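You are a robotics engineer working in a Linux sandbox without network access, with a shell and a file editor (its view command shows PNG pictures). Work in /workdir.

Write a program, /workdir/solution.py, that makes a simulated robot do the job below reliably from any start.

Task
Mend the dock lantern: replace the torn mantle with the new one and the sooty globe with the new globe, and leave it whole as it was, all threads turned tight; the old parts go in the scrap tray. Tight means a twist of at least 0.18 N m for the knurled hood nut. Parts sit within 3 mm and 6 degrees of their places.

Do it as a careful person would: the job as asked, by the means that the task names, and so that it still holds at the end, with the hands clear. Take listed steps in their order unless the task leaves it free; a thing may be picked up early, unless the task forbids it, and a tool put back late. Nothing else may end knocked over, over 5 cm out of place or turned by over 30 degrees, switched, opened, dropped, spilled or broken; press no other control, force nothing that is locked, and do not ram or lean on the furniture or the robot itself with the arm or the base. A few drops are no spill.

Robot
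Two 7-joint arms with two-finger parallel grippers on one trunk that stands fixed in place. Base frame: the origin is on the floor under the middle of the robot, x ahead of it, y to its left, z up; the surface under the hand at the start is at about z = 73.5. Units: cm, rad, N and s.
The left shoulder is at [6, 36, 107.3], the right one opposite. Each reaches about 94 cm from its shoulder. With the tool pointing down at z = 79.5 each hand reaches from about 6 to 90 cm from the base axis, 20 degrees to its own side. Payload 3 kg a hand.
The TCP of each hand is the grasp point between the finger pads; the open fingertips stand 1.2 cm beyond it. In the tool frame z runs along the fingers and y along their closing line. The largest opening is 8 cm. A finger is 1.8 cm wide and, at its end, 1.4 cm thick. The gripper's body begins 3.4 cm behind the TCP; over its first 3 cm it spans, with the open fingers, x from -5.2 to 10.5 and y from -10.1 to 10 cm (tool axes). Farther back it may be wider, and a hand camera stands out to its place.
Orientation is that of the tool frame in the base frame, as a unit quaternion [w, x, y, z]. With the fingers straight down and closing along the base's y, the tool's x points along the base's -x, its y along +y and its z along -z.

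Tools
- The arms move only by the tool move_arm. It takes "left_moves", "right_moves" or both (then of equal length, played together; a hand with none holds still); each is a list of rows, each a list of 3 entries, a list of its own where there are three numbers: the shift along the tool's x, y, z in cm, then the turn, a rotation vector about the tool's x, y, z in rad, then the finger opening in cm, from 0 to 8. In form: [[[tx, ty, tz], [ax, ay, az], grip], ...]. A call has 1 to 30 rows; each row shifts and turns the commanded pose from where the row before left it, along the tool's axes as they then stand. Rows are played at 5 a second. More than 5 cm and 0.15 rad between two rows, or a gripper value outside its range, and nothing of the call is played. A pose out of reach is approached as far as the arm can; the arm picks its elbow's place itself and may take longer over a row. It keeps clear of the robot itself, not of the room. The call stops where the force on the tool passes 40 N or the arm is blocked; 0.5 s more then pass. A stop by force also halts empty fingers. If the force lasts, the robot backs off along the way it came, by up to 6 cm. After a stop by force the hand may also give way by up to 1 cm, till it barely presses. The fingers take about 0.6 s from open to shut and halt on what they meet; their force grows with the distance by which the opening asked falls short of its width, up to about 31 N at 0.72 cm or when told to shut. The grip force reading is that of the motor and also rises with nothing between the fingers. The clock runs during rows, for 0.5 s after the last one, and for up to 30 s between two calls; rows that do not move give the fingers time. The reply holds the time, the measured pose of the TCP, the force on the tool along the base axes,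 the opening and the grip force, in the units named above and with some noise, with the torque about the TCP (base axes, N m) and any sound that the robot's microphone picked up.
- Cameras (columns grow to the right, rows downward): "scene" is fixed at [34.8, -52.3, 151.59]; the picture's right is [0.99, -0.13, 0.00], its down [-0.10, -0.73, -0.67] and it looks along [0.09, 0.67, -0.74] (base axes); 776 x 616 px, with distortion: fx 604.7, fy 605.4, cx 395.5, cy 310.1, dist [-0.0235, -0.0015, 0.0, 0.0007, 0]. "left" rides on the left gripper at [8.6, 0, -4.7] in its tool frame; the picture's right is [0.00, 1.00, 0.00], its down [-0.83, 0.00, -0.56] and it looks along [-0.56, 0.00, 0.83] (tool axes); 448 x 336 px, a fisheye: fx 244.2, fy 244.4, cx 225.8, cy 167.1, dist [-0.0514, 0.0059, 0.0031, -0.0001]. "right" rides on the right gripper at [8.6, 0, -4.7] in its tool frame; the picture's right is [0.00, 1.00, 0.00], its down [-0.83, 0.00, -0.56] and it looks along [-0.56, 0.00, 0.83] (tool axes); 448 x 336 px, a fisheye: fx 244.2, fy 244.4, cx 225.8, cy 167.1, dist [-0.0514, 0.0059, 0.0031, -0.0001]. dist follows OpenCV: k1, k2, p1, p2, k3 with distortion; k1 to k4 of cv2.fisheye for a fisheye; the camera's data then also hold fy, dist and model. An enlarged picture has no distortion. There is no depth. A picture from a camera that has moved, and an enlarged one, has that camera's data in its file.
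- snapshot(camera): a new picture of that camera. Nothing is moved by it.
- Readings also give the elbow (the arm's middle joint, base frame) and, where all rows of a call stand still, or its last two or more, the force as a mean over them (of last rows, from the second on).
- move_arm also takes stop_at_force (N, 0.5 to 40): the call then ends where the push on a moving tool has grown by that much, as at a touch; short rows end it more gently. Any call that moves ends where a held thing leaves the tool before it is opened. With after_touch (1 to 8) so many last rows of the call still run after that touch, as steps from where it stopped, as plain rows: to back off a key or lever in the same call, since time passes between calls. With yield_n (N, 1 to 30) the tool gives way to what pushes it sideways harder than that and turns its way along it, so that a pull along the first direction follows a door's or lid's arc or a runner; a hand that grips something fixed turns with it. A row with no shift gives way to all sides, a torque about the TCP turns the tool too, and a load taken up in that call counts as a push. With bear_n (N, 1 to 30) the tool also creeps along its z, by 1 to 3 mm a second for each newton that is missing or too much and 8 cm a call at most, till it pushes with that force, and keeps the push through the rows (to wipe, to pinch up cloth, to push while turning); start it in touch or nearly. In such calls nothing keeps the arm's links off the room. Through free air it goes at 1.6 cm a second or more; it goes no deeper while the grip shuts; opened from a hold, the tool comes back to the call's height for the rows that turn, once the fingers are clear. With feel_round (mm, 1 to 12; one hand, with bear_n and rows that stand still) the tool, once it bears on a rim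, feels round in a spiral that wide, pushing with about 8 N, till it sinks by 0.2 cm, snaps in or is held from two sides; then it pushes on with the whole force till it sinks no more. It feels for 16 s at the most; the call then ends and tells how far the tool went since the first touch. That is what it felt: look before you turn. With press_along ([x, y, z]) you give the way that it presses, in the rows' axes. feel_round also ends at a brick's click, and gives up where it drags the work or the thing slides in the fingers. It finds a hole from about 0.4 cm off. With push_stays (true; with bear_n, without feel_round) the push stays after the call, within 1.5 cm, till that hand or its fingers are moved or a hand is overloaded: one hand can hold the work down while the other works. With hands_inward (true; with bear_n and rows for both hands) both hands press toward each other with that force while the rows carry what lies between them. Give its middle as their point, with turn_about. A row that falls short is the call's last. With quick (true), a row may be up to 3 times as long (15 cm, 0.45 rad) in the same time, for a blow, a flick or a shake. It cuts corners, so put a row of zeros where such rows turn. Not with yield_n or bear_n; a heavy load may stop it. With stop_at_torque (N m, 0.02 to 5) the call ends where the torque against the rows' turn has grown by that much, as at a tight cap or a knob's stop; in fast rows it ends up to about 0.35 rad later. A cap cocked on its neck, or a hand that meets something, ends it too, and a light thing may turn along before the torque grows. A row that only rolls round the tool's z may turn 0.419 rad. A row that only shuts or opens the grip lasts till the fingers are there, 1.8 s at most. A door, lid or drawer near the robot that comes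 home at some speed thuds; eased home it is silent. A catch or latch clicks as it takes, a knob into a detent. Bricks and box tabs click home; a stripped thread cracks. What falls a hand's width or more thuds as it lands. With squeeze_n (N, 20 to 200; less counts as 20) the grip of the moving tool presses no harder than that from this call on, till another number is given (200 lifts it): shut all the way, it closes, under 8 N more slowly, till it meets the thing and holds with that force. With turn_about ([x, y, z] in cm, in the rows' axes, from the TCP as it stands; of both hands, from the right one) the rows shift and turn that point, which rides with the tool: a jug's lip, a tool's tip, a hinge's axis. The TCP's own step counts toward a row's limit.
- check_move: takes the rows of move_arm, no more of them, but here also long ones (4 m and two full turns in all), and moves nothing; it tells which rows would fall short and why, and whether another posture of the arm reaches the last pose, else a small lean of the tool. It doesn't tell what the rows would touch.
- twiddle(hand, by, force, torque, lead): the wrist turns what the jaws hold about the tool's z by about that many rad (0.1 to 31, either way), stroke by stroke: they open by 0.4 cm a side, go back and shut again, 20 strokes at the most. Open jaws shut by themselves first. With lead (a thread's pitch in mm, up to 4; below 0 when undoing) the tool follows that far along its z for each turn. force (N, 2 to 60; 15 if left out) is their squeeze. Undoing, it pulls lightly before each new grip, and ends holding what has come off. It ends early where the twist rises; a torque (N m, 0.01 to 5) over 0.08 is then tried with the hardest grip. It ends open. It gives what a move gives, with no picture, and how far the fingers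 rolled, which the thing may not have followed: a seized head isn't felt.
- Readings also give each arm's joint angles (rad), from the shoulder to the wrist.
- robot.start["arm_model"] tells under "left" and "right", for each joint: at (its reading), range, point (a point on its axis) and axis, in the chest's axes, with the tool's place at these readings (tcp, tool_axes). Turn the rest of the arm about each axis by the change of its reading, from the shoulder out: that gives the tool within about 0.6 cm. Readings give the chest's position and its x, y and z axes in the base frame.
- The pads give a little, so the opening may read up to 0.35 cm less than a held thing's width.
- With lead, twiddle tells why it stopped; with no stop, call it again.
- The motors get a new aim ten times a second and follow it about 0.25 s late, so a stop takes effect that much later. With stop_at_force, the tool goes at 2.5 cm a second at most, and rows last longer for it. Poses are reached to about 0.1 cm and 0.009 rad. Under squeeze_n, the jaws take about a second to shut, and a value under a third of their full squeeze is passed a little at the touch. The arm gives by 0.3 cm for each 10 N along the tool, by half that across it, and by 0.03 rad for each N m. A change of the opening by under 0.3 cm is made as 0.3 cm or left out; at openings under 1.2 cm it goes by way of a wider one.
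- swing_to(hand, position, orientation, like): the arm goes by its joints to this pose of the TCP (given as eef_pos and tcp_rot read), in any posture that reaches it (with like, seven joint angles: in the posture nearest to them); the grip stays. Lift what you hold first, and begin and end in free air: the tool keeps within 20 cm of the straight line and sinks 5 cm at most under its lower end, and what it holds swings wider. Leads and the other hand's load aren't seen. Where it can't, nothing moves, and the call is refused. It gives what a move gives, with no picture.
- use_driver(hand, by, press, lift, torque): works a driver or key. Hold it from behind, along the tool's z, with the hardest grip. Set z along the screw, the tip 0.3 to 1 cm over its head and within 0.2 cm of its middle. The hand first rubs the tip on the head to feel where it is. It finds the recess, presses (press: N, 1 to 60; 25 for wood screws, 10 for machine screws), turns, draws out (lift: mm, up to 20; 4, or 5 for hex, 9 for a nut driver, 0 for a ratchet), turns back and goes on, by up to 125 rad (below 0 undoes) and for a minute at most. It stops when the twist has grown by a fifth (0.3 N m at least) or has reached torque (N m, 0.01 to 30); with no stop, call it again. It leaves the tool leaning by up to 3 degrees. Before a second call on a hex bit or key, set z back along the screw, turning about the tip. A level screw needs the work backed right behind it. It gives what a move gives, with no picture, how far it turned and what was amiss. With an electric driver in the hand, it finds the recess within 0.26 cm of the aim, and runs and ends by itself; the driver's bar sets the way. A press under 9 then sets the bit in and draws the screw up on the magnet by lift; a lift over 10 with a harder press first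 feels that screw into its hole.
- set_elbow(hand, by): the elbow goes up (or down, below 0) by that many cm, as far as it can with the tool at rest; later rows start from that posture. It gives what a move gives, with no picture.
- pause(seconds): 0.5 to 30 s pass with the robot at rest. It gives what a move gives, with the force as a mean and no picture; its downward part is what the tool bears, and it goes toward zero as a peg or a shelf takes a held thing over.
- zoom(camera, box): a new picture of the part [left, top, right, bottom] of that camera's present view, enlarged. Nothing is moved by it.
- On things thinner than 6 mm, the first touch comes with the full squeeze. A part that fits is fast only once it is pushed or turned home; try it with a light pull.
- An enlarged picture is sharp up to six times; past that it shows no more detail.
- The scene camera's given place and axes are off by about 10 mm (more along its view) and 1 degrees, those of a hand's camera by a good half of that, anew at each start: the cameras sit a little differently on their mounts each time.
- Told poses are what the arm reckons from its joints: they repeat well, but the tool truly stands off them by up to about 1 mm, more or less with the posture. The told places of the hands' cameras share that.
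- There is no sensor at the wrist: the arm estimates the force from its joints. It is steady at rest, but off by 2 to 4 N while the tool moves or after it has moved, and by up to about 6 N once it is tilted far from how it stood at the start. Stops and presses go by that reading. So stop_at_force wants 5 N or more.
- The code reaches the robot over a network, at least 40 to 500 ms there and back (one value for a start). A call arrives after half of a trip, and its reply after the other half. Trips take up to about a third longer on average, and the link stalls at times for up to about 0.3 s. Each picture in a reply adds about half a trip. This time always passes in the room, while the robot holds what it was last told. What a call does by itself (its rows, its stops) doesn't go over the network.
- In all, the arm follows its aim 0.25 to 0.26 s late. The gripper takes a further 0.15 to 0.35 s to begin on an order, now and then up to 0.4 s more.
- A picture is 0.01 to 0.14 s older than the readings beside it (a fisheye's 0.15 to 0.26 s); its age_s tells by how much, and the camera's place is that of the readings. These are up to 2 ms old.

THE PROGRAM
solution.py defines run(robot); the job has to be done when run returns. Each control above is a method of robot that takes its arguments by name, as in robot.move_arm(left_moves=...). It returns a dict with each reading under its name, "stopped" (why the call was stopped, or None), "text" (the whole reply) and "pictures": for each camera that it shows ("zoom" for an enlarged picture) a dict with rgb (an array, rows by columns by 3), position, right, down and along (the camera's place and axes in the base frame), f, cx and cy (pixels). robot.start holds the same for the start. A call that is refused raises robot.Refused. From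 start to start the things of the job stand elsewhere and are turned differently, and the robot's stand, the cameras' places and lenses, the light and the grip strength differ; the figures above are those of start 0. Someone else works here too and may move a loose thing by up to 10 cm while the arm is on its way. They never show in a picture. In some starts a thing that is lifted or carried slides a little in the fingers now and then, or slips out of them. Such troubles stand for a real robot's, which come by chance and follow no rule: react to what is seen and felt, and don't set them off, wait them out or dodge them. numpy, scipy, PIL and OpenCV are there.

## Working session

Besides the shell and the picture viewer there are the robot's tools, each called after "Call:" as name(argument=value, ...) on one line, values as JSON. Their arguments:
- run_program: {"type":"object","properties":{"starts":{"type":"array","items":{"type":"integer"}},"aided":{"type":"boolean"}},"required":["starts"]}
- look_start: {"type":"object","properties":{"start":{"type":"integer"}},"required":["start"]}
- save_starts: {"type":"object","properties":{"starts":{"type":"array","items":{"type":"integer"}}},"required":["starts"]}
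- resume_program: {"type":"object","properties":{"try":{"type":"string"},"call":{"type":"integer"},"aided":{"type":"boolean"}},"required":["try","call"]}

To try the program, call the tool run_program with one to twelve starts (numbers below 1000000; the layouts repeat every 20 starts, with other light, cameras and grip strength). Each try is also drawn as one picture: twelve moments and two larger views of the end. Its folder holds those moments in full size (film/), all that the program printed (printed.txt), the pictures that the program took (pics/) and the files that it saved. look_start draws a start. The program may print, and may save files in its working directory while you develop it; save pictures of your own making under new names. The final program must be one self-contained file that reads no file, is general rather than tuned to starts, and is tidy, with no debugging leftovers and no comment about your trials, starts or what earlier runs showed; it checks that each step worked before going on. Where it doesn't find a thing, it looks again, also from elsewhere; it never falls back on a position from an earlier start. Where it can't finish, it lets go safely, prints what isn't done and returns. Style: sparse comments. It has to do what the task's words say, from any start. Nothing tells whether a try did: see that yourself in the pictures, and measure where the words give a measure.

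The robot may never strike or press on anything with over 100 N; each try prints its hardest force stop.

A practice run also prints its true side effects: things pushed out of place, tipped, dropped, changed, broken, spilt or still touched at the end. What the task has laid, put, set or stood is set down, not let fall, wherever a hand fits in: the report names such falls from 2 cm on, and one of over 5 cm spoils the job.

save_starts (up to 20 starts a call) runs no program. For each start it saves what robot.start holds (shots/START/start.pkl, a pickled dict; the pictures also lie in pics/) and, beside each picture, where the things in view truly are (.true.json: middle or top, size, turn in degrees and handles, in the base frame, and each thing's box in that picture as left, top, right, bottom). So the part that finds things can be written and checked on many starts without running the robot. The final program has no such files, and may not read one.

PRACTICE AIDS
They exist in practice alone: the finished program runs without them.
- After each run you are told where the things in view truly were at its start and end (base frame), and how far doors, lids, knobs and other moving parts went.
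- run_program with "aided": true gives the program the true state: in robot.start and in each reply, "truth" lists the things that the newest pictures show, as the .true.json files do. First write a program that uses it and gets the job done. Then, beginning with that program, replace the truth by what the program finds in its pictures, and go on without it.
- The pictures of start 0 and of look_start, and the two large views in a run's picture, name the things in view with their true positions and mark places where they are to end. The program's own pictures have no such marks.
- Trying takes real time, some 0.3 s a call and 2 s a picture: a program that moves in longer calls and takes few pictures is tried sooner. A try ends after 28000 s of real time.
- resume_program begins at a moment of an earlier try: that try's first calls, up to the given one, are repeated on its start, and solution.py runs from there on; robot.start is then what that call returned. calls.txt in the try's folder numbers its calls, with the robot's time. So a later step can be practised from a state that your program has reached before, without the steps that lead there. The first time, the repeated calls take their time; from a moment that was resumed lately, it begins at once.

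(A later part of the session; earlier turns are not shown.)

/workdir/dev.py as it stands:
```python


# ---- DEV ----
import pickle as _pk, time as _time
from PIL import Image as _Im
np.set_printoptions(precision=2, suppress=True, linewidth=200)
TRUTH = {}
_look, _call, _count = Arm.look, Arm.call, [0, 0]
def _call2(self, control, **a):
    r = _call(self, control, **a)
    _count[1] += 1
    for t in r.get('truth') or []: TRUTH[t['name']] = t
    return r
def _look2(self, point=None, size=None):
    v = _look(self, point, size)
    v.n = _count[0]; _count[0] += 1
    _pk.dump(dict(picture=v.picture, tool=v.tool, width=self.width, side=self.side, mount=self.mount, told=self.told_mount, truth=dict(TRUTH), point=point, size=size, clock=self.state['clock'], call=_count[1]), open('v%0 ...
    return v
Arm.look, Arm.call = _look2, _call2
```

```bash
cd /workdir && cut -c1-190 runs/015_start4/printed.txt | head -105
```

```text
   4.4 #4 v1 lantern [49.05  3.65 84.7 ] tilt 0.0 ERR [-0.55 -0.55  0.  ] (true tilt 0)
   4.4 #4 v1 scrap tray [ 60.49 -21.22  73.5 ] tilt 0.0 ERR [ 0.19  0.78 -1.5 ] (true tilt 0)
   4.4 #4 v1 spares board [56.87 34.4  73.5 ] tilt 0.0
   4.4 #4 v1 leaflet [88.31  4.92 73.5 ] tilt 0.0
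  30.3 #16 v7 calib left [-0.26  0.    0.51] [49.6   4.14 84.72] tilt 0.0 ERR [ 0.   -0.06  0.02] (true tilt 0) q0.88
  30.3 #16 v7  find new globe [56.87 34.4  74.4 ]
  38.4 #20 v9   inspect new globe [52.61 34.25 78.28] tilt 0.0 ERR [ 0.01 -0.05 -0.12] (true tilt 0) q0.82
  38.4 #20 v9  find new mantle [56.87 34.4  74.4 ]
  45.0 #24 v11   inspect new mantle [62.66 26.45 77.26] tilt 0.0 ERR [-0.04  0.05  0.06] (true tilt 0) q0.92
  69.2 #36 v17 calib right [ 0.28 -0.56  0.5 ] [49.54  4.18 84.71] tilt 0.0 ERR [-0.06 -0.02  0.01] (true tilt 0) q0.77
  69.2 #36 v17 MOVE hood nut park
  73.0 #38 v18   lantern moved [-0.01 -0.01  0.  ] q0.81
 165.2 #70 v18     twiddle  [49.47  4.18 97.45] -6.632 it has come off its thread and is still held
 168.0 #73 v19   hold hood nut w 2.73 d [-0.09 -0.01 -0.05] [ 0.01  1.32 -0.  ] q0.70  1.3 ERR [0.   0.06 0.07] (true tilt 0)
 174.4 #77 v20   hold hood nut w 2.73 d [ 0.    0.01 -0.  ] [ 0.09  0.04 -0.  ] q0.80  0.4 ERR [-0.01  0.04  0.06] (true tilt 1)
 178.2 #79 v20     touch [68.01 -1.35 75.09] [-0.1, -0.4, 1.5] stopped in row 7 (right hand): the force on the tool changed by as muc
 179.5 #80 v20  let go hood nut [68.08 -1.32 74.68] tilt 0.2 ERR [-0.02  0.08  0.08] (true tilt 0) hd 20 lean 1
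 182.8 #83 v21   inspect hood nut [68.02 -1.33 74.59] tilt 0.0 ERR [-0.08  0.07 -0.01] (true tilt 0) q0.77
 182.8 #83 v21 MOVE hood park
 186.9 #86 v22   lantern moved [-0.09  0.02  0.01] q0.71
 202.1 #97 v22  closed hood 4.75 hd 0 lean 0 [ 0.36  0.31  0.41  2.04 -0.18  0.81 -2.27]
 206.0 #99 v23   hold hood w 4.75 d [-0.03 -0.    0.04] [ 0.14  0.14 -0.  ] q0.81  0.2 ERR [-0.14  0.   -0.01] (true tilt 0)
 213.3 #103 v24   hold hood w 4.75 d [ 0. -0. -0.] [ 0.02 -0.04 -0.  ] q0.86  0.2 ERR [-0.08  0.05  0.  ] (true tilt 0)
 217.2 #105 v24     touch [ 72.74 -10.26  77.  ] [-0.4, 0.7, 1.0] stopped in row 8 (right hand): the force on the tool changed by as muc
 218.5 #106 v24  let go hood [ 72.78 -10.26  75.6 ] tilt 0.1 ERR [-0.12  0.14  0.  ] (true tilt 0) hd -10 lean 0
 221.6 #109 v25   inspect hood [ 72.77 -10.28  75.58] tilt 0.0 ERR [-0.13  0.12 -0.02] (true tilt 0) q0.85
 221.6 #109 v25 MOVE burner head park
 226.3 #112 v26   lantern moved [ 0.05 -0.01 -0.01] q0.85
 242.9 #124 v26  closed burner head 3.1 hd -0 lean 48 [ 0.86  0.28 -0.05  2.23 -1.59  0.56 -0.92]
 247.2 #126 v27   hold burner head w 3.1 d [ 0.02 -0.    0.11] [-0.3   1.74  0.  ] q0.86  1.8 ERR [-0.05  0.01  0.12] (true tilt 0)
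 262.1 #131 v28   hold burner head w 3.1 d [ 0.21  0.02 -0.35] [ 0.42 -7.12  0.  ] q0.93  7.3 ERR [ 0.04 -0.18 -0.18] (true tilt 2)
 265.9 #133 v28     touch [64.47  9.48 75.82] [0.1, 1.7, -1.5] stopped in row 8 (right hand): the force on the tool changed by as muc
 267.2 #134 v28  let go burner head [64.54  9.39 74.43] tilt 0.3 ERR [ 0.04 -0.21 -0.17] (true tilt 0) hd 120 lean 53
 270.3 #137 v29   inspect burner head [64.42  9.56 75.24] tilt 6.8 ERR [-0.08 -0.04  0.64] (true tilt 0) q0.98
 270.3 #137 v29 MOVE sooty globe scrap
 275.9 #140 v30   lantern moved [ 0.02 -0.05 -0.  ] q0.76
 292.1 #151 v30  closed sooty globe 0.45 hd 170 lean 45 [0.48 0.6  0.06 1.66 0.45 1.53 0.55]
 298.8 #153 v31   hold sooty globe w 0.45 d [-0.04 -0.07 -0.07] [-0.24 -0.05 -0.  ] q0.81  0.2 ERR [-0.02  0.08  0.  ] (true tilt 0)
 303.4 #156 v32   tray [ 59.97 -21.95  73.5 ] tilt 0.0 ERR [-0.33  0.05 -1.5 ] (true tilt 0) q0.96
 306.5 #158 v33   hold sooty globe w 0.45 d [-0.01 -0.01  0.  ] [ 0.01  0.27 -0.  ] q0.89  0.4 ERR [-0.04  0.02 -0.08] (true tilt 0)
 310.3 #160 v33     touch [ 60.22 -29.26  81.44] [-0.9, 1.0, -0.8] stopped in row 8 (right hand): the force on the tool changed by as muc
 311.4 #161 v33  let go sooty globe [ 61.94 -25.79  77.87] tilt 0.2 ERR [ 0.04  0.01 -0.03] (true tilt 0) hd 150 lean 44
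 314.9 #164 v34   inspect sooty globe [ 61.91 -25.8   77.85] tilt 0.0 ERR [ 0.01 -0.   -0.05] (true tilt 0) q0.89
 314.9 #164 v34 MOVE torn mantle scrap
 319.8 #167 v35   lantern moved [0.05 0.04 0.  ] q0.82
 335.9 #177 v35  closed torn mantle 2.02 hd 161 lean 52 [0.45 0.71 0.1  1.56 0.6  1.53 0.65]
 342.5 #179 v36   hold torn mantle w 2.02 d [0.03 0.01 0.03] [ 0.27  0.04 -0.  ] q0.83  0.2 ERR [0.   0.02 0.04] (true tilt 0)
 346.3 #181 v37   tray [ 59.99 -21.91  73.5 ] tilt 0.0 ERR [-0.31  0.09 -1.5 ] (true tilt 0) q0.96
 355.9 #185 v38   hold torn mantle w 2.02 d [-0.    0.    0.02] [ 0.07  0.02 -0.  ] q0.82  0.1 ERR [-0.06  0.06 -0.01] (true tilt 0)
 359.8 #187 v38     touch [ 57.94 -17.96  79.76] [-1.0, -1.7, 2.8] stopped in row 7 (right hand): the force on the tool changed by as muc
 361.0 #188 v38  let go torn mantle [ 58.   -18.06  76.75] tilt 0.1 ERR [-0.1   0.14  0.05] (true tilt 0) hd -60 lean 52
 364.6 #191 v39   inspect torn mantle [ 58.   -18.1   76.62] tilt 0.0 ERR [-0.1   0.1  -0.08] (true tilt 0) q0.93
 370.3 #192 v39 MOVE new mantle fit_on
 375.2 #194 v40   inspect new mantle [62.63 26.4  77.18] tilt 0.0 ERR [-0.07  0.   -0.02] (true tilt 0) q0.86
 388.7 #203 v40  closed new mantle 2.15 hd 80 lean 52 [ 0.31  0.68  0.09  1.9  -1.06  1.17 -0.59]
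 391.7 #205 v41   hold new mantle w 2.15 d [0.02 0.06 0.1 ] [ 0.58 -0.14  0.  ] q0.89  0.6 ERR [-0.04 -0.05  0.04] (true tilt 1)
 399.1 #209 v42   lantern moved [0.05 0.05 0.  ] q0.77
 399.1 #210 v43   hold new mantle w 2.1 d [ 0.   -0.   -0.02] [-0.16 -0.09 -0.  ] q0.87  0.1 ERR [-0.04 -0.02  0.07] (true tilt 0)
 414.3 #219 v43     touch [49.49  4.16 94.01] [1.0, 0.2, 1.1] stopped in row 7 (left hand): the force on the tool changed by as much
 429.4 #220 v43     move_arm feel [49.45  3.96 88.94]  stopped in row 5 (left hand): it sank and bears again, or is held from two sides; the commanded pose is now the measured one
 430.5 #221 v43     touch [49.43  3.95 88.94] [1.6, 4.0, 1.8] stopped in row 2 (left hand): the force on the tool changed by as much
 431.6 #222 v43  let go new mantle [49.57  4.04 86.06] tilt 0.3 ERR [-0.03 -0.06  0.06] (true tilt 0) hd 40 lean 53
 435.6 #225 v44  seated new mantle [49.62  4.22 86.06] tilt 0.0 ERR [0.02 0.12 0.06] (true tilt 0) q0.79
 435.6 #225 v44 MOVE new globe fit_on
 441.1 #228 v45   inspect new globe [52.64 34.3  78.28] tilt 0.0 ERR [ 0.04  0.   -0.12] (true tilt 0) q0.85
 457.0 #240 v45  closed new globe 0.47 hd 100 lean 45 [ 0.22  0.37  0.07  2.35 -0.85  1.04 -0.43]
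 460.1 #242 v46   hold new globe w 0.47 d [-0.03 -0.04  0.06] [-0.41  0.16  0.  ] q0.78  0.5 ERR [ 0.05 -0.02 -0.02] (true tilt 0)
 468.2 #246 v47   lantern moved [-0.02 -0.08 -0.  ] q0.66
 468.2 #247 v48   hold new globe w 0.47 d [ 0. -0. -0.] [-0.12  0.03  0.  ] q0.71  0.4 ERR [-0.02 -0.07 -0.09] (true tilt 0)
 485.8 #256 v48     touch [46.91  6.94 90.5 ] [0.9, 1.3, 0.5] stopped in row 8 (left hand): the force on the tool changed by as much
 487.1 #257 v48  let go new globe [49.59  4.06 87.16] tilt 0.1 ERR [-0.01 -0.04 -0.04] (true tilt 0) hd 40 lean 45
 490.8 #260 v49  seated new globe [49.6   4.14 87.21] tilt 0.0 ERR [0.   0.04 0.01] (true tilt 0) q0.76
 496.9 #261 v49 MOVE burner head fit_on
 502.1 #263 v50   inspect burner head [64.48  9.55 75.23] tilt 14.3 ERR [-0.02 -0.05  0.63] (true tilt 0) q0.90
 517.1 #274 v50  closed burner head 3.12 hd 132 lean 34 [ 0.55  1.1  -0.    1.17  0.69  1.05  0.99]
 520.1 #276 v51   hold burner head w 3.12 d [-0.27 -0.04 -0.54] [-0.99 15.49  0.  ] q0.86  2.5 ERR [-0.1   0.01  0.08] (true tilt 0)
 523.6 #278 v52   lantern moved [-0.09  0.02 -0.01] q0.74
 523.6 #279 v53   hold burner head w 3.12 d [ 0.02  0.   -0.08] [-0.02  0.06 -0.  ] q0.85  0.3 ERR [0.01 0.06 0.03] (true tilt 2)
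 534.7 #283 v53     touch [49.28  4.21 92.1 ] [-0.7, 1.0, 0.7] stopped in row 26 (right hand): the force on the tool changed by as mu
 535.8 #284 v53  let go burner head [49.59  4.2  90.32] tilt 0.1 ERR [-0.01  0.1   0.02] (true tilt 0) hd -180 lean 32
 539.1 #287 v54  seated burner head [49.51  4.16 90.28] tilt 0.0 ERR [-0.09  0.06 -0.02] (true tilt 0) q0.87
 539.1 #287 v54 MOVE hood fit_on
 542.5 #289 v55   inspect hood [ 72.82 -10.31  75.58] tilt 0.0 ERR [-0.08  0.09 -0.02] (true tilt 0) q0.87
 554.1 #297 v55  closed hood 4.75 hd 140 lean 0 [ 0.53  0.94 -0.2   1.45  0.23  0.78  0.94]
 557.2 #299 v56   hold hood w 4.75 d [ 0.03 -0.    0.01] [-0.07  0.22  0.  ] q0.78  0.2 ERR [-0.06  0.09 -0.01] (true tilt 0)
 560.7 #301 v57   lantern moved [ 0.02  0.03 -0.01] q0.75
 560.7 #302 v58   hold hood w 4.75 d [-0.   -0.   -0.01] [-0.05 -0.07 -0.  ] q0.74  0.2 ERR [-0.03  0.05  0.05] (true tilt 0)
 574.5 #310 v58     touch [49.47  4.22 93.95] [-0.3, 0.6, 2.6] stopped in row 9 (right hand): the force on the tool changed by as muc
 575.7 #311 v58  let go hood [49.52  4.19 92.55] tilt 0.3 ERR [-0.08 -0.01  0.05] (true tilt 0) hd 140 lean 0
 578.9 #314 v59  seated hood [49.52  4.19 92.49] tilt 0.0 ERR [-0.08 -0.01 -0.01] (true tilt 0) q0.85
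 578.9 #314 v59 MOVE hood nut screw_on
 589.2 #318 v60   inspect hood nut [68.   -1.35 74.56] tilt 0.0 ERR [-0.1   0.05 -0.04] (true tilt 0) q0.78
 601.6 #327 v60  closed hood nut 2.75 hd 20 lean 0 [ 0.31  0.97  0.24  1.46 -0.29  0.75 -2.83]
 604.7 #329 v61   hold hood nut w 2.75 d [ 0.02 -0.01  0.04] [-0.15 -1.7  -0.  ] q0.78  1.7 ERR [-0.14  0.04 -0.04] (true tilt 0)
 610.0 #332 v62   lantern moved [-0.08  0.02  0.02] q0.79
 610.0 #333 v63   hold hood nut w 2.75 d [-0.02  0.01  0.02] [-0.04 -0.22 -0.  ] q0.78  0.1 ERR [-0.11  0.05 -0.02] (true tilt 2)
 623.1 #343 v63     touch [49.39  4.2  97.23] [-0.7, -1.3, 0.2] stopped in row 4 (right hand): the force on the tool changed by as muc
 640.4 #344 v63     move_arm feel [49.41  4.09 96.8 ]  None
 641.5 #345 v63     touch [49.41  4.09 96.8 ] [-2.7, -0.6, 1.9] stopped in row 2 (right hand): the force on the tool changed by as muc
 753.7 #368 v63     twiddle  [49.63  4.09 95.9 ] 14.992 None
 817.4 #369 v63     twiddle  [49.37  4.1  95.93] 9.547 None
 846.0 #370 v63     twiddle  [49.28  4.18 95.9 ] 3.019 the twist at the wrist rose to the torque asked for
 858.5 #371 v63     twiddle  [49.19  4.19 95.87] 0.017 the twist at the wrist rose to the torque asked for
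 859.3 #372 v63  let go hood nut [49.14  4.12 95.53] tilt 3.1 ERR [-0.06  0.02 -0.17] (true tilt 0) hd -126 lean 1
Trying again: the hood nut does not sit in its place.
```

```bash
cd /workdir && cut -c1-190 runs/015_start0/printed.txt | head -48 | tail -36; echo; cut -c1-170 runs/015_start7/printed.txt | grep -n -B3 -A3 "Trying" | head -70; tail -12 runs/015_start3/calls.txt | cut -c1-200
```

```text
  69.2 #36 v17 calib right [ 0.52 -0.07 -0.95] [40.19 14.7  84.69] tilt 0.0 ERR [-0.01  0.   -0.01] (true tilt 0) q0.71
  69.2 #36 v17 MOVE hood nut park
  73.1 #38 v18   lantern moved [ 0.01 -0.04 -0.  ] q0.82
 203.7 #67 v18     twiddle  [40.18 14.62 97.62] -14.992 it has come off its thread and is still held
 206.5 #70 v19   hold hood nut w 2.66 d [-0.12  0.05 -0.15] [ 0.13  1.32 -0.  ] q0.75  1.3 ERR [ 0.11 -0.01  0.04] (true tilt 0)
 213.1 #74 v20   hold hood nut w 2.66 d [-0.    0.01 -0.22] [ 0.25  0.24 -0.  ] q0.72  0.3 ERR [0.15 0.04 0.06] (true tilt 1)
 216.8 #76 v20     touch [57.72  7.39 75.37] [0.4, 1.2, 0.1] stopped in row 7 (right hand): the force on the tool changed by as muc
 217.9 #77 v20  let go hood nut [57.84  7.37 74.65] tilt 0.2 ERR [ 0.14 -0.03  0.05] (true tilt 0) hd 20 lean 1
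 221.0 #80 v21   inspect hood nut [57.7   7.37 74.56] tilt 0.0 ERR [ 0.   -0.03 -0.04] (true tilt 0) q0.76
 221.0 #80 v21 MOVE hood park
 225.2 #83 v22   lantern moved [0.02 0.03 0.01] q0.67
 241.0 #95 v22  closed hood 4.76 hd -0 lean 0 [ 0.41  0.41  0.6   1.96 -0.3   0.86 -1.97]
 244.8 #97 v23   hold hood w 4.76 d [-0.01  0.03 -0.02] [-0.02  0.21 -0.  ] q0.79  0.2 ERR [-0.03 -0.06 -0.02] (true tilt 0)
 252.5 #101 v24   hold hood w 4.76 d [ 0.01  0.   -0.  ] [-0.06 -0.01 -0.  ] q0.83  0.1 ERR [-0.02  0.06 -0.  ] (true tilt 0)
 256.4 #103 v24     touch [64.37 -4.05 76.91] [0.8, 0.5, 0.4] stopped in row 8 (right hand): the force on the tool changed by as muc
 257.7 #104 v24  let go hood [64.33 -4.05 75.56] tilt 0.1 ERR [ 0.03  0.05 -0.04] (true tilt 0) hd -50 lean 1
 260.6 #107 v25   inspect hood [64.27 -4.06 75.56] tilt 0.0 ERR [-0.03  0.04 -0.04] (true tilt 0) q0.86
 260.6 #107 v25 MOVE burner head park
 265.8 #110 v26   lantern moved [ 0.03 -0.02 -0.01] q0.88
 278.0 #118 v26  closed burner head 3.12 hd -0 lean 48 [ 0.85  0.37  0.27  2.12 -1.42  0.83 -0.93]
 282.3 #120 v27   hold burner head w 3.12 d [0.   0.05 0.09] [-0.05  0.84  0.  ] q0.96  0.8 ERR [ 0.01 -0.05  0.07] (true tilt 0)
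 289.1 #123 v27     move_arm  [61.86 17.18 79.14]  stopped in row 8 (right hand): the force on the tool passed its limit at 40 N (the readings are from after the stop); the commanded pose is
Trying again: the right arm was stopped: stopped in row 8 (right hand): the force on the tool passed its limit at 40 N (the readings are from after the stop); the commanded pose is now the m
 304.1 #126 v27     move_arm  [61.68 17.26 79.31]  stopped in row 9 (right hand): the arm was blocked; the commanded pose is now the measured one
Trying again: the right arm was stopped: stopped in row 9 (right hand): the arm was blocked; the commanded pose is now the measured one.
 319.1 #129 v27     move_arm  [61.78 17.37 79.42]  stopped in row 9 (right hand): the arm was blocked; the commanded pose is now the measured one
Trying again: the right arm was stopped: stopped in row 9 (right hand): the arm was blocked; the commanded pose is now the measured one.
 334.0 #132 v27     move_arm  [61.72 17.38 79.5 ]  stopped in row 9 (right hand): the arm was blocked (hand on something outside); the commanded pose is now the measured one
Trying again: the right arm was stopped: stopped in row 9 (right hand): the arm was blocked (hand on something outside); the commanded pose is now the measured one.
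 349.0 #135 v27     move_arm  [61.74 17.43 79.31]  stopped in row 9 (right hand): the arm was blocked; the commanded pose is now the measured one
Trying again: the right arm was stopped: stopped in row 9 (right hand): the arm was blocked; the commanded pose is now the measured one.
 364.0 #138 v27     move_arm  [61.7  17.41 79.39]  stopped in row 9 (right hand): the arm was blocked; the commanded pose is now the measured one
Trying again: the right arm was stopped: stopped in row 9 (right hand): the arm was blocked; the commanded pose is now the measured one.
 379.0 #141 v27     move_arm  [61.79 17.03 79.15]  stopped in row 9 (right hand): the arm was blocked; the commanded pose is now the measured one
Trying again: the right arm was stopped: stopped in row 9 (right hand): the arm was blocked; the commanded pose is now the measured one.
Stopped, as the burner head could not be moved. Not done: taking the burner head off; scrapping the sooty globe; scrapping the torn mantle; clearing the right hand away; fitting the new mant

80- 558.3 #270 v53     touch [30.83 -4.54 98.04] [-3.1, -2.2, 2.5] stopped in row 2 (right hand): the force on the tool changed by as muc
81- 569.5 #271 v53     move_arm feel [29.86 -4.45 93.22]  None
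82- 572.1 #272 v53     touch [29.89 -4.46 91.31] [-3.0, -1.1, 3.4] stopped in row 9 (right hand): the force on the tool changed by as muc
83:Trying again: the burner head did not go down the rod.
84- 581.5 #276 v54   lantern moved [-0.04 -0.01 -0.01] q0.52
85- 581.5 #277 v55   hold burner head w 2.9 d [-0.27  0.   -1.02] [ 0.72 -7.62  0.  ] q0.80  7.6 ERR [ 0.67 -0.09 -0.37] (true tilt 27)
86- 597.4 #288 v55     touch [31.4  -4.52 98.06] [-4.7, 1.2, 2.9] stopped in row 5 (right hand): the force on the tool changed by as muc
--
88- 616.0 #290 v55     touch [31.43 -4.81 98.07] [-2.4, 0.4, 4.4] stopped in row 2 (right hand): the force on the tool changed by as muc
89- 633.0 #291 v55     move_arm feel [31.25 -5.37 97.96]  None
90- 634.3 #292 v55     touch [31.27 -5.28 98.05] [-1.3, -3.2, 6.2] stopped in row 2 (right hand): the force on the tool changed by as muc
91:Trying again: the burner head did not go down the rod.
92- 641.1 #296 v56   lantern moved [ 0.17 -0.06 -0.  ] q0.53
93- 641.1 #297 v57   hold burner head w 2.9 d [-0.   -0.01 -0.28] [ 0.73 -0.59  0.  ] q0.70  0.8 ERR [ 0.65 -0.06 -0.69] (true tilt 34)
94- 647.5 #300 v57     touch [31.72 -4.47 98.45] [-0.7, 0.0, 2.5] stopped in row 5 (right hand): the force on the tool changed by as muc
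--
96- 666.1 #302 v57     touch [31.32 -4.31 98.06] [-2.4, -1.6, 2.0] stopped in row 2 (right hand): the force on the tool changed by as muc
97- 683.6 #303 v57     move_arm feel [31.25 -4.04 98.05]  None
98- 684.8 #304 v57     touch [31.25 -4.06 98.05] [-1.6, -0.2, 3.6] stopped in row 2 (right hand): the force on the tool changed by as muc
99:Trying again: the burner head did not go down the rod.
100- 691.6 #308 v58   lantern moved [ 0.06 -0.02 -0.  ] q0.52
101- 691.6 #309 v59   hold burner head w 2.9 d [-0.19  0.01 -0.26] [0.2  9.79 0.  ] q0.70  9.9 ERR [ 0.4  -0.07 -0.97] (true tilt 34)
102- 705.3 #318 v59     touch [31.57 -4.58 98.54] [-1.3, 0.8, 4.1] stopped in row 5 (right hand): the force on the tool changed by as muc
--
104- 724.0 #320 v59     touch [31.69 -4.8  98.52] [-2.4, 0.5, 3.1] stopped in row 2 (right hand): the force on the tool changed by as muc
105- 741.4 #321 v59     move_arm feel [31.51 -4.59 98.53]  None
106- 742.6 #322 v59     touch [31.52 -4.61 98.53] [-3.0, -1.1, 1.0] stopped in row 2 (right hand): the force on the tool changed by as muc
107:Trying again: the burner head did not go down the rod.
108- 749.3 #326 v60   lantern moved [-0.12  0.01 -0.01] q0.56
109- 749.3 #327 v61   hold burner head w 2.9 d [-0.55  0.02  0.7 ] [-0.   23.54 -0.01] q0.83  23.7 ERR [ 0.04 -0.09 -0.19] (true tilt 24)
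110- 766.2 #335 v61     touch [31.42 -4.47 91.73] [-2.1, 0.7, 4.3] stopped in row 27 (right hand): the force on the tool changed by as mu
--
121- 818.7 #369 v67  seated hood [31.2  -4.55 92.48] tilt 0.0 ERR [ 0.   -0.15 -0.02] (true tilt 0) q0.79
122- 818.7 #369 v67 MOVE hood nut screw_on
123- 823.7 #372 v68   inspect hood nut [ 50.39 -10.7   74.52] tilt 0.0 ERR [ 0.09 -0.1  -0.08] (true tilt 0) q0.86
124:Trying again: the fingers missed the hood nut.
125- 858.3 #388 v69   inspect hood nut None q0.18
126- 858.3 #388 v69  find hood nut [ 50.39 -10.7   74.52]
127- 867.6 #392 v71   inspect hood nut [49.   -4.62 74.4 ] tilt 0.0 ERR [ 0.   -0.02 -0.2 ] (true tilt 0) q0.88
--
139-1200.3 #449 v75     twiddle  [30.88 -4.53 95.98] 14.992 None
140-1273.6 #450 v75     twiddle  [30.68 -4.42 95.97] 13.456 None
141-1274.6 #451 v75  let go hood nut [30.65 -4.42 95.65] tilt 3.2 ERR [ 0.05 -0.02 -0.05] (true tilt 0) hd 167 lean 1
142:Trying again: the nut does not get tight.
143-1283.8 #455 v76   inspect hood nut [30.66 -4.44 95.68] tilt 0.0 ERR [ 0.06 -0.04 -0.02] (true tilt 0) q0.87
144-1301.4 #467 v76  closed hood nut 2.73 hd 97 lean 0 [-0.08 -0.48  1.02  2.65  0.56  0.84  1.95]
145-1302.8 #468 v76     touch [30.55 -4.55 96.08] [-6.1, -0.8, 0.1] stopped in row 3 (right hand): the force on the tool changed by as muc
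146:Trying again: the hood nut did not come up freely.
147:Trying again: the lantern is not seen where it was.
148:Trying again: the lantern is not seen where it was.
149:Trying again: the lantern is not seen where it was.
150:Trying again: the lantern is not seen where it was.
151-Stopped, as the hood nut could not be moved. Not done: screwing the nut tight; clearing the hands away.
91 187.4 s move_arm
92 189.0 s move_arm
93 192.8 s move_arm
94 192.8 s zoom
95 195.1 s move_arm
96 197.8 s move_arm
97 200.1 s move_arm
98 201.6 s move_arm
99 208.2 s move_arm
100 213.1 s move_arm
101 215.4 s move_arm
102 215.4 s zoom
```

View /workdir/runs/015_start0/film.png

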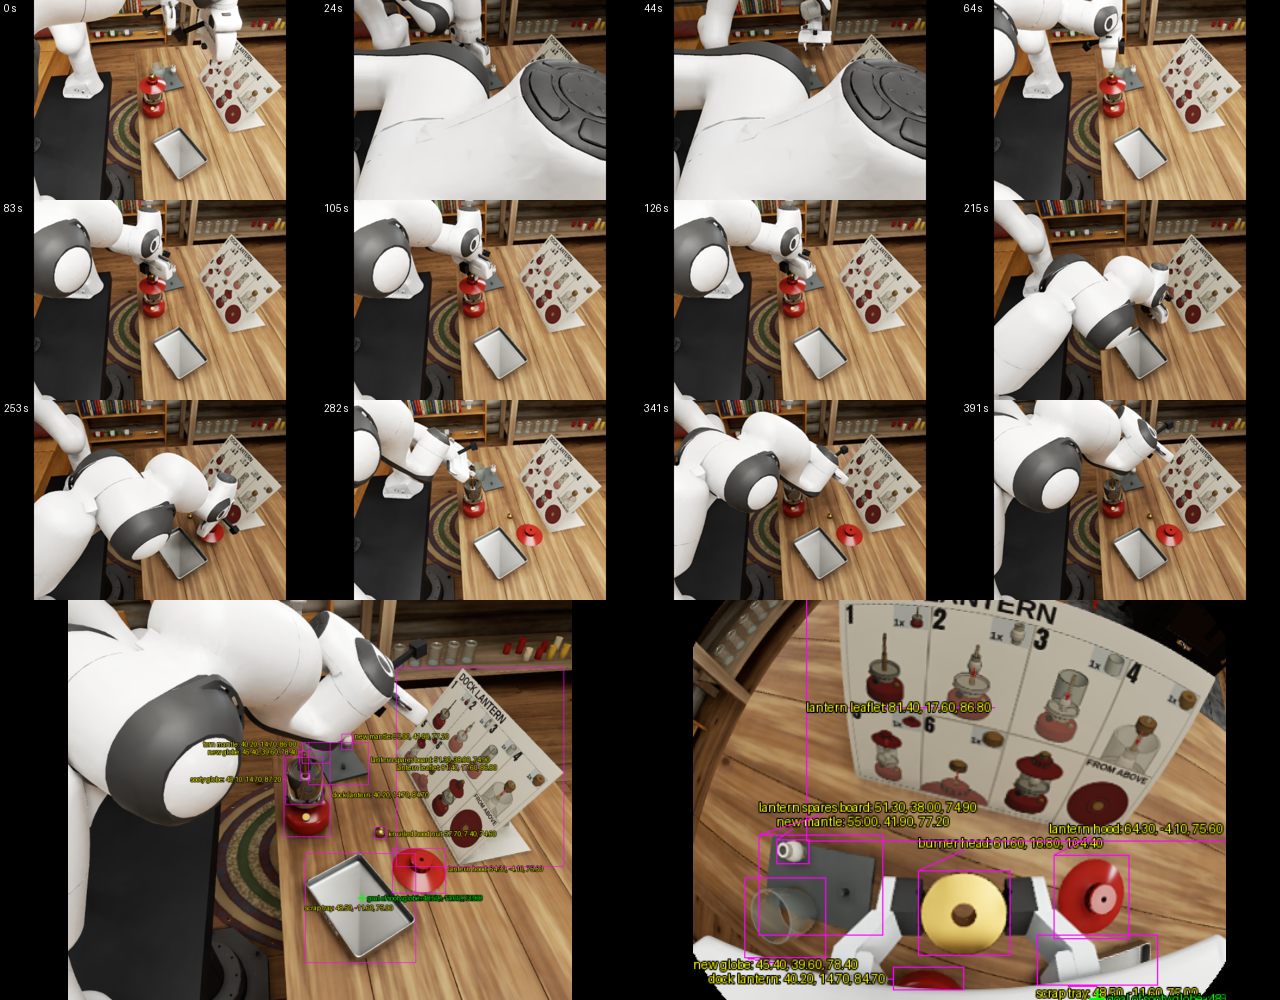

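```bash
cd /workdir && ls && wc -l src/*.py dev.py dev2.py && cat build.sh && cat src/a_geom.py
```

```text
__pycache__
build.sh
dev.py
dev2.py
exp.py
kin.py
lib0.py
lib1.py
pics
runs
shots
solution.py
src
start0
tmp
  182 src/a_geom.py
  190 src/b_see.py
  226 src/c_arm.py
  630 src/z_job.py
   19 dev.py
   49 dev2.py
 1296 total
#!/bin/bash
cd /workdir
case $1 in
 exp) cat src/[a-y]_*.py dev.py exp.py > solution.py;;
 dev) cat src/*.py dev.py dev2.py > solution.py;;
 final) cat src/*.py > solution.py;;
esac
python -m py_compile solution.py && wc -l solution.py
"""Mends the dock lantern: new mantle and globe on, old ones in the scrap tray. Units: cm, N, rad."""
import cv2
import numpy as np
from scipy.spatial import cKDTree
from scipy.spatial.transform import Rotation

TABLE = 73.5
UP = np.array([0.0, 0.0, 1.0])
norm = np.linalg.norm


# ---- geometry: a pose is a 4 x 4 matrix ----

def unit(v):
    return np.asarray(v, float) / (norm(v, axis=-1, keepdims=True) + 1e-12)


def spin(vector):
    return Rotation.from_rotvec(vector).as_matrix()


def rotvec(R):
    return Rotation.from_matrix(R).as_rotvec()


def pose(place=(0, 0, 0), R=np.eye(3)):
    T = np.eye(4)
    T[:3, :3], T[:3, 3] = R, place
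    return T


def inverse(T):
    return pose(-T[:3, :3].T @ T[:3, 3], T[:3, :3].T)


def apply(T, points):
    return np.asarray(points, float) @ T[:3, :3].T + T[:3, 3]


def shifted(T, by):
    return pose(T[:3, 3] + by, T[:3, :3])


def raised(T, by):
    return shifted(T, by * UP)


def aim(heading, lean=0.0):
    """Tool axes with the camera toward `heading` and the fingers leaning that way (degrees)."""
    return spin(np.radians(heading) * UP) @ spin([0, np.radians(180 - lean), 0]) @ spin(np.pi * UP)


def along(axis):
    """The least rotation that takes the vertical to `axis`."""
    side = np.cross(UP, axis)
    way = unit(side) if norm(side) > 1e-9 else np.array([1.0, 0, 0])
    return spin(way * np.arctan2(norm(side), axis[2]))


def tilt(T):
    return np.degrees(np.arccos(np.clip(T[2, 2], -1, 1)))


def apart(A, B):
    """Horizontal distance between two poses."""
    return norm(A[:2, 3] - B[:2, 3])


def grid(xs, ys):
    return np.stack(np.meshgrid(xs, ys), -1).reshape(-1, 2)


# ---- shapes ----

class Turned:
    """A solid of revolution about z, from closed counter-clockwise (radius, height) outlines."""
    CELL = 0.025

    def __init__(self, *outlines, among=()):
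        """`among` are the outlines of other solids on the same axis, which may hide this one."""
        self.outlines = [np.array(o, float) for o in outlines]
        corners = np.vstack(self.outlines)
        self.radius, self.height = corners.max(0)
        self.middle = UP * (corners[:, 1].min() + self.height) / 2
        columns, rows = (np.vstack([corners, *among]).max(0) / self.CELL).astype(int) + 3
        solid = np.zeros((rows, columns), np.uint8)
        for o in [*self.outlines, *among]:
            cv2.fillPoly(solid, [np.round(o / self.CELL + [0, 1]).astype(np.int32)], 1)
        self.solid = cv2.erode(solid, np.ones((3, 3), np.uint8)) > 0

    def lifted(self, by):
        return [o + [0, by] for o in self.outlines]

    def hides(self, points, eye):
        reach = norm(np.multiply(self.solid.shape, [1, 2])) * self.CELL
        ray = points[:, None] + unit(eye - points)[:, None] * np.arange(0.1, min(reach, 16), 0.12)[:, None]
        row = np.clip(np.round(ray[..., 2] / self.CELL + 1), 0, self.solid.shape[0] - 1).astype(int)
        col = np.minimum(np.round(norm(ray[..., :2], axis=-1) / self.CELL), self.solid.shape[1] - 1).astype(int)
        return self.solid[row, col].any(1)

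    def edges(self, eye, step):
        """Points and tangents of the rims and silhouettes that are seen from `eye`."""
        out, bearing = np.hypot(*eye[:2]) + 1e-6, np.arctan2(eye[1], eye[0])
        points, tangents = [], []
        for o in self.outlines:
            sides = np.roll(o, -1, 0) - o
            normals = unit(sides[:, ::-1] * [1, -1])
            for (r, h), side, n, before in zip(o, sides, normals, np.roll(normals, 1, 0)):
                if r > 0:
                    a = np.linspace(0, 2 * np.pi, max(16, int(2 * np.pi * r / step)), endpoint=False)
                    sight = np.c_[out * np.cos(a - bearing) - r, np.full(len(a), eye[2] - h)]
                    front, back = sight @ n > 0, sight @ before > 0
                    a = a[(front | back) if n @ before < 0.8 else (front != back)]
                    points.append(np.c_[r * np.cos(a), r * np.sin(a), np.full(len(a), h)])
                    tangents.append(np.c_[-np.sin(a), np.cos(a), 0 * a])
                cosine = (r - n[1] * (eye[2] - h) / n[0]) / out if abs(n[0]) > 0.05 else 2
                if abs(cosine) < 1 and r + side[0] / 2 > 0 and n[0] > 0:
                    count = max(1, int(norm(side) / step * min(1, 0.2 + out / abs(eye[2] - h))))
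                    line = [r, h] + (np.arange(count)[:, None] + 0.5) / count * side
                    for a in bearing + np.array([1, -1]) * np.arccos(cosine):
                        to3d = np.array([[np.cos(a), np.sin(a), 0], [0, 0, 1]])
                        points.append(line @ to3d)
                        tangents.append(np.tile(unit(side) @ to3d, (count, 1)))
        points, tangents = np.vstack(points), np.vstack(tangents)
        seen = ~self.hides(points, eye)
        return points[seen], tangents[seen]

    def surface(self):
        points = []
        for o in self.outlines:
            for a, b in zip(o, np.roll(o, -1, 0)):
                for r, h in np.linspace(a, b, int(norm(b - a)) + 1, endpoint=False):
                    t = np.linspace(0, 2 * np.pi, int(8 * r) + 1, endpoint=False)
                    points.append(np.c_[r * np.cos(t), r * np.sin(t), np.full(len(t), h)])
        return np.vstack(points)

    def resting(self, axis):
        """Height of the origin over the support when the shape's z points along `axis`."""
        r, h = np.vstack(self.outlines).T
        return np.max(r * np.hypot(*axis[:2]) - h * axis[2])


class Panels:
    """A thing known by the edges of a parallelogram (a corner and two sides) and filled by `solid` ones."""

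    def __init__(self, face, *solid):
        self.face, self.solid = np.array(face, float), np.array(solid or [face], float)
        self.radius = norm(self.face[1] + self.face[2]) / 2
        self.middle = self.face[0] + (self.face[1] + self.face[2]) / 2

    def edges(self, eye, step):
        corner, a, b = self.face
        points, tangents = [], []
        for start, side in ((corner, a), (corner, b), (corner + a, b), (corner + b, a)):
            share = np.linspace(0.08, 0.92, max(4, int(norm(side) / step)))
            points.append(start + share[:, None] * side)
            tangents.append(np.tile(unit(side), (len(share), 1)))
        return np.vstack(points), np.vstack(tangents)

    def surface(self):
        return np.vstack([corner + grid(np.linspace(0, 1, int(norm(a)) + 2), np.linspace(0, 1, int(norm(b)) + 2))
                          @ [a, b] for corner, a, b in self.solid])


NUT = Turned([(0.42, 0), (0.9, 0), (0.9, 0.4), (1.36, 0.4), (1.36, 1.6), (1.2, 1.6), (1.0, 1.92), (0.6, 2.12),
              (0, 2.2), (0, 1.5), (0.42, 1.5)])
HOOD = Turned([(0.45, 4.0), (2.2, 4.0), (2.2, 1.9), (5.9, 0), (6.1, 0), (6.1, 0.3), (2.4, 2.1), (2.4, 4.0),
               (2.2, 4.2), (0.45, 4.2)])
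HEAD = Turned([(0.45, 0), (1.1, 0), (1.1, 0.8), (1.6, 0.8), (1.6, 2.15), (0.45, 2.15)])
MANTLE = Turned([(0.7, 0), (1.1, 0), (1.1, 1.0), (1.55, 1.75), (1.65, 2.65), (1.5, 3.7), (1.1, 4.5), (1.1, 5.7),
                 (0.7, 5.7)])
GLOBE = Turned([(3.75, 0), (4.1, 0), (4.1, 8.0), (3.75, 8.0)])
ROD = Turned([(0, 15.7), (0.4, 15.7), (0.4, 22.3), (0.3, 22.4), (0, 22.4)])
BODY = Turned([(0, 0), (5.8, 0), (5.8, 4.5), (5.2, 6), (3.6, 6.8), (3.6, 9.2), (4.7, 9.2), (4.7, 10.8), (4.38, 10.8),
               (4.38, 9.7), (0.6, 9.7), (0.6, 15.7), (0, 15.7)], *ROD.outlines)
TRAY = Panels(((-10, -7.5, 3), (20, 0, 0), (0, 15, 0)),
              *[((-10, y, 0), (20, 0, 0), (0, 0, 3)) for y in (-7.5, 7.5)],
              *[((x, -7.5, 0), (0, 15, 0), (0, 0, 3)) for x in (-10, 10)])
BOARD = Panels(*[((-10, -6, 0.9), (20, 0, 0), (0, 12, 0))] * 2,
               *[((x, 0, 0.9), (1, 0, 0), (0, 0, 2)) for x in (-6, 5)])
LEAFLET = Panels(*[((-21, -9.65, 0), (42, 0, 0), (0, 15, 26.5))] * 2, ((-21, 9.65, 0), (42, 0, 0), (0, -10, 16)))
TRAY_FLOOR, BOARD_TOP, ROD_TOP = 0.4, 0.9, 22.4
```

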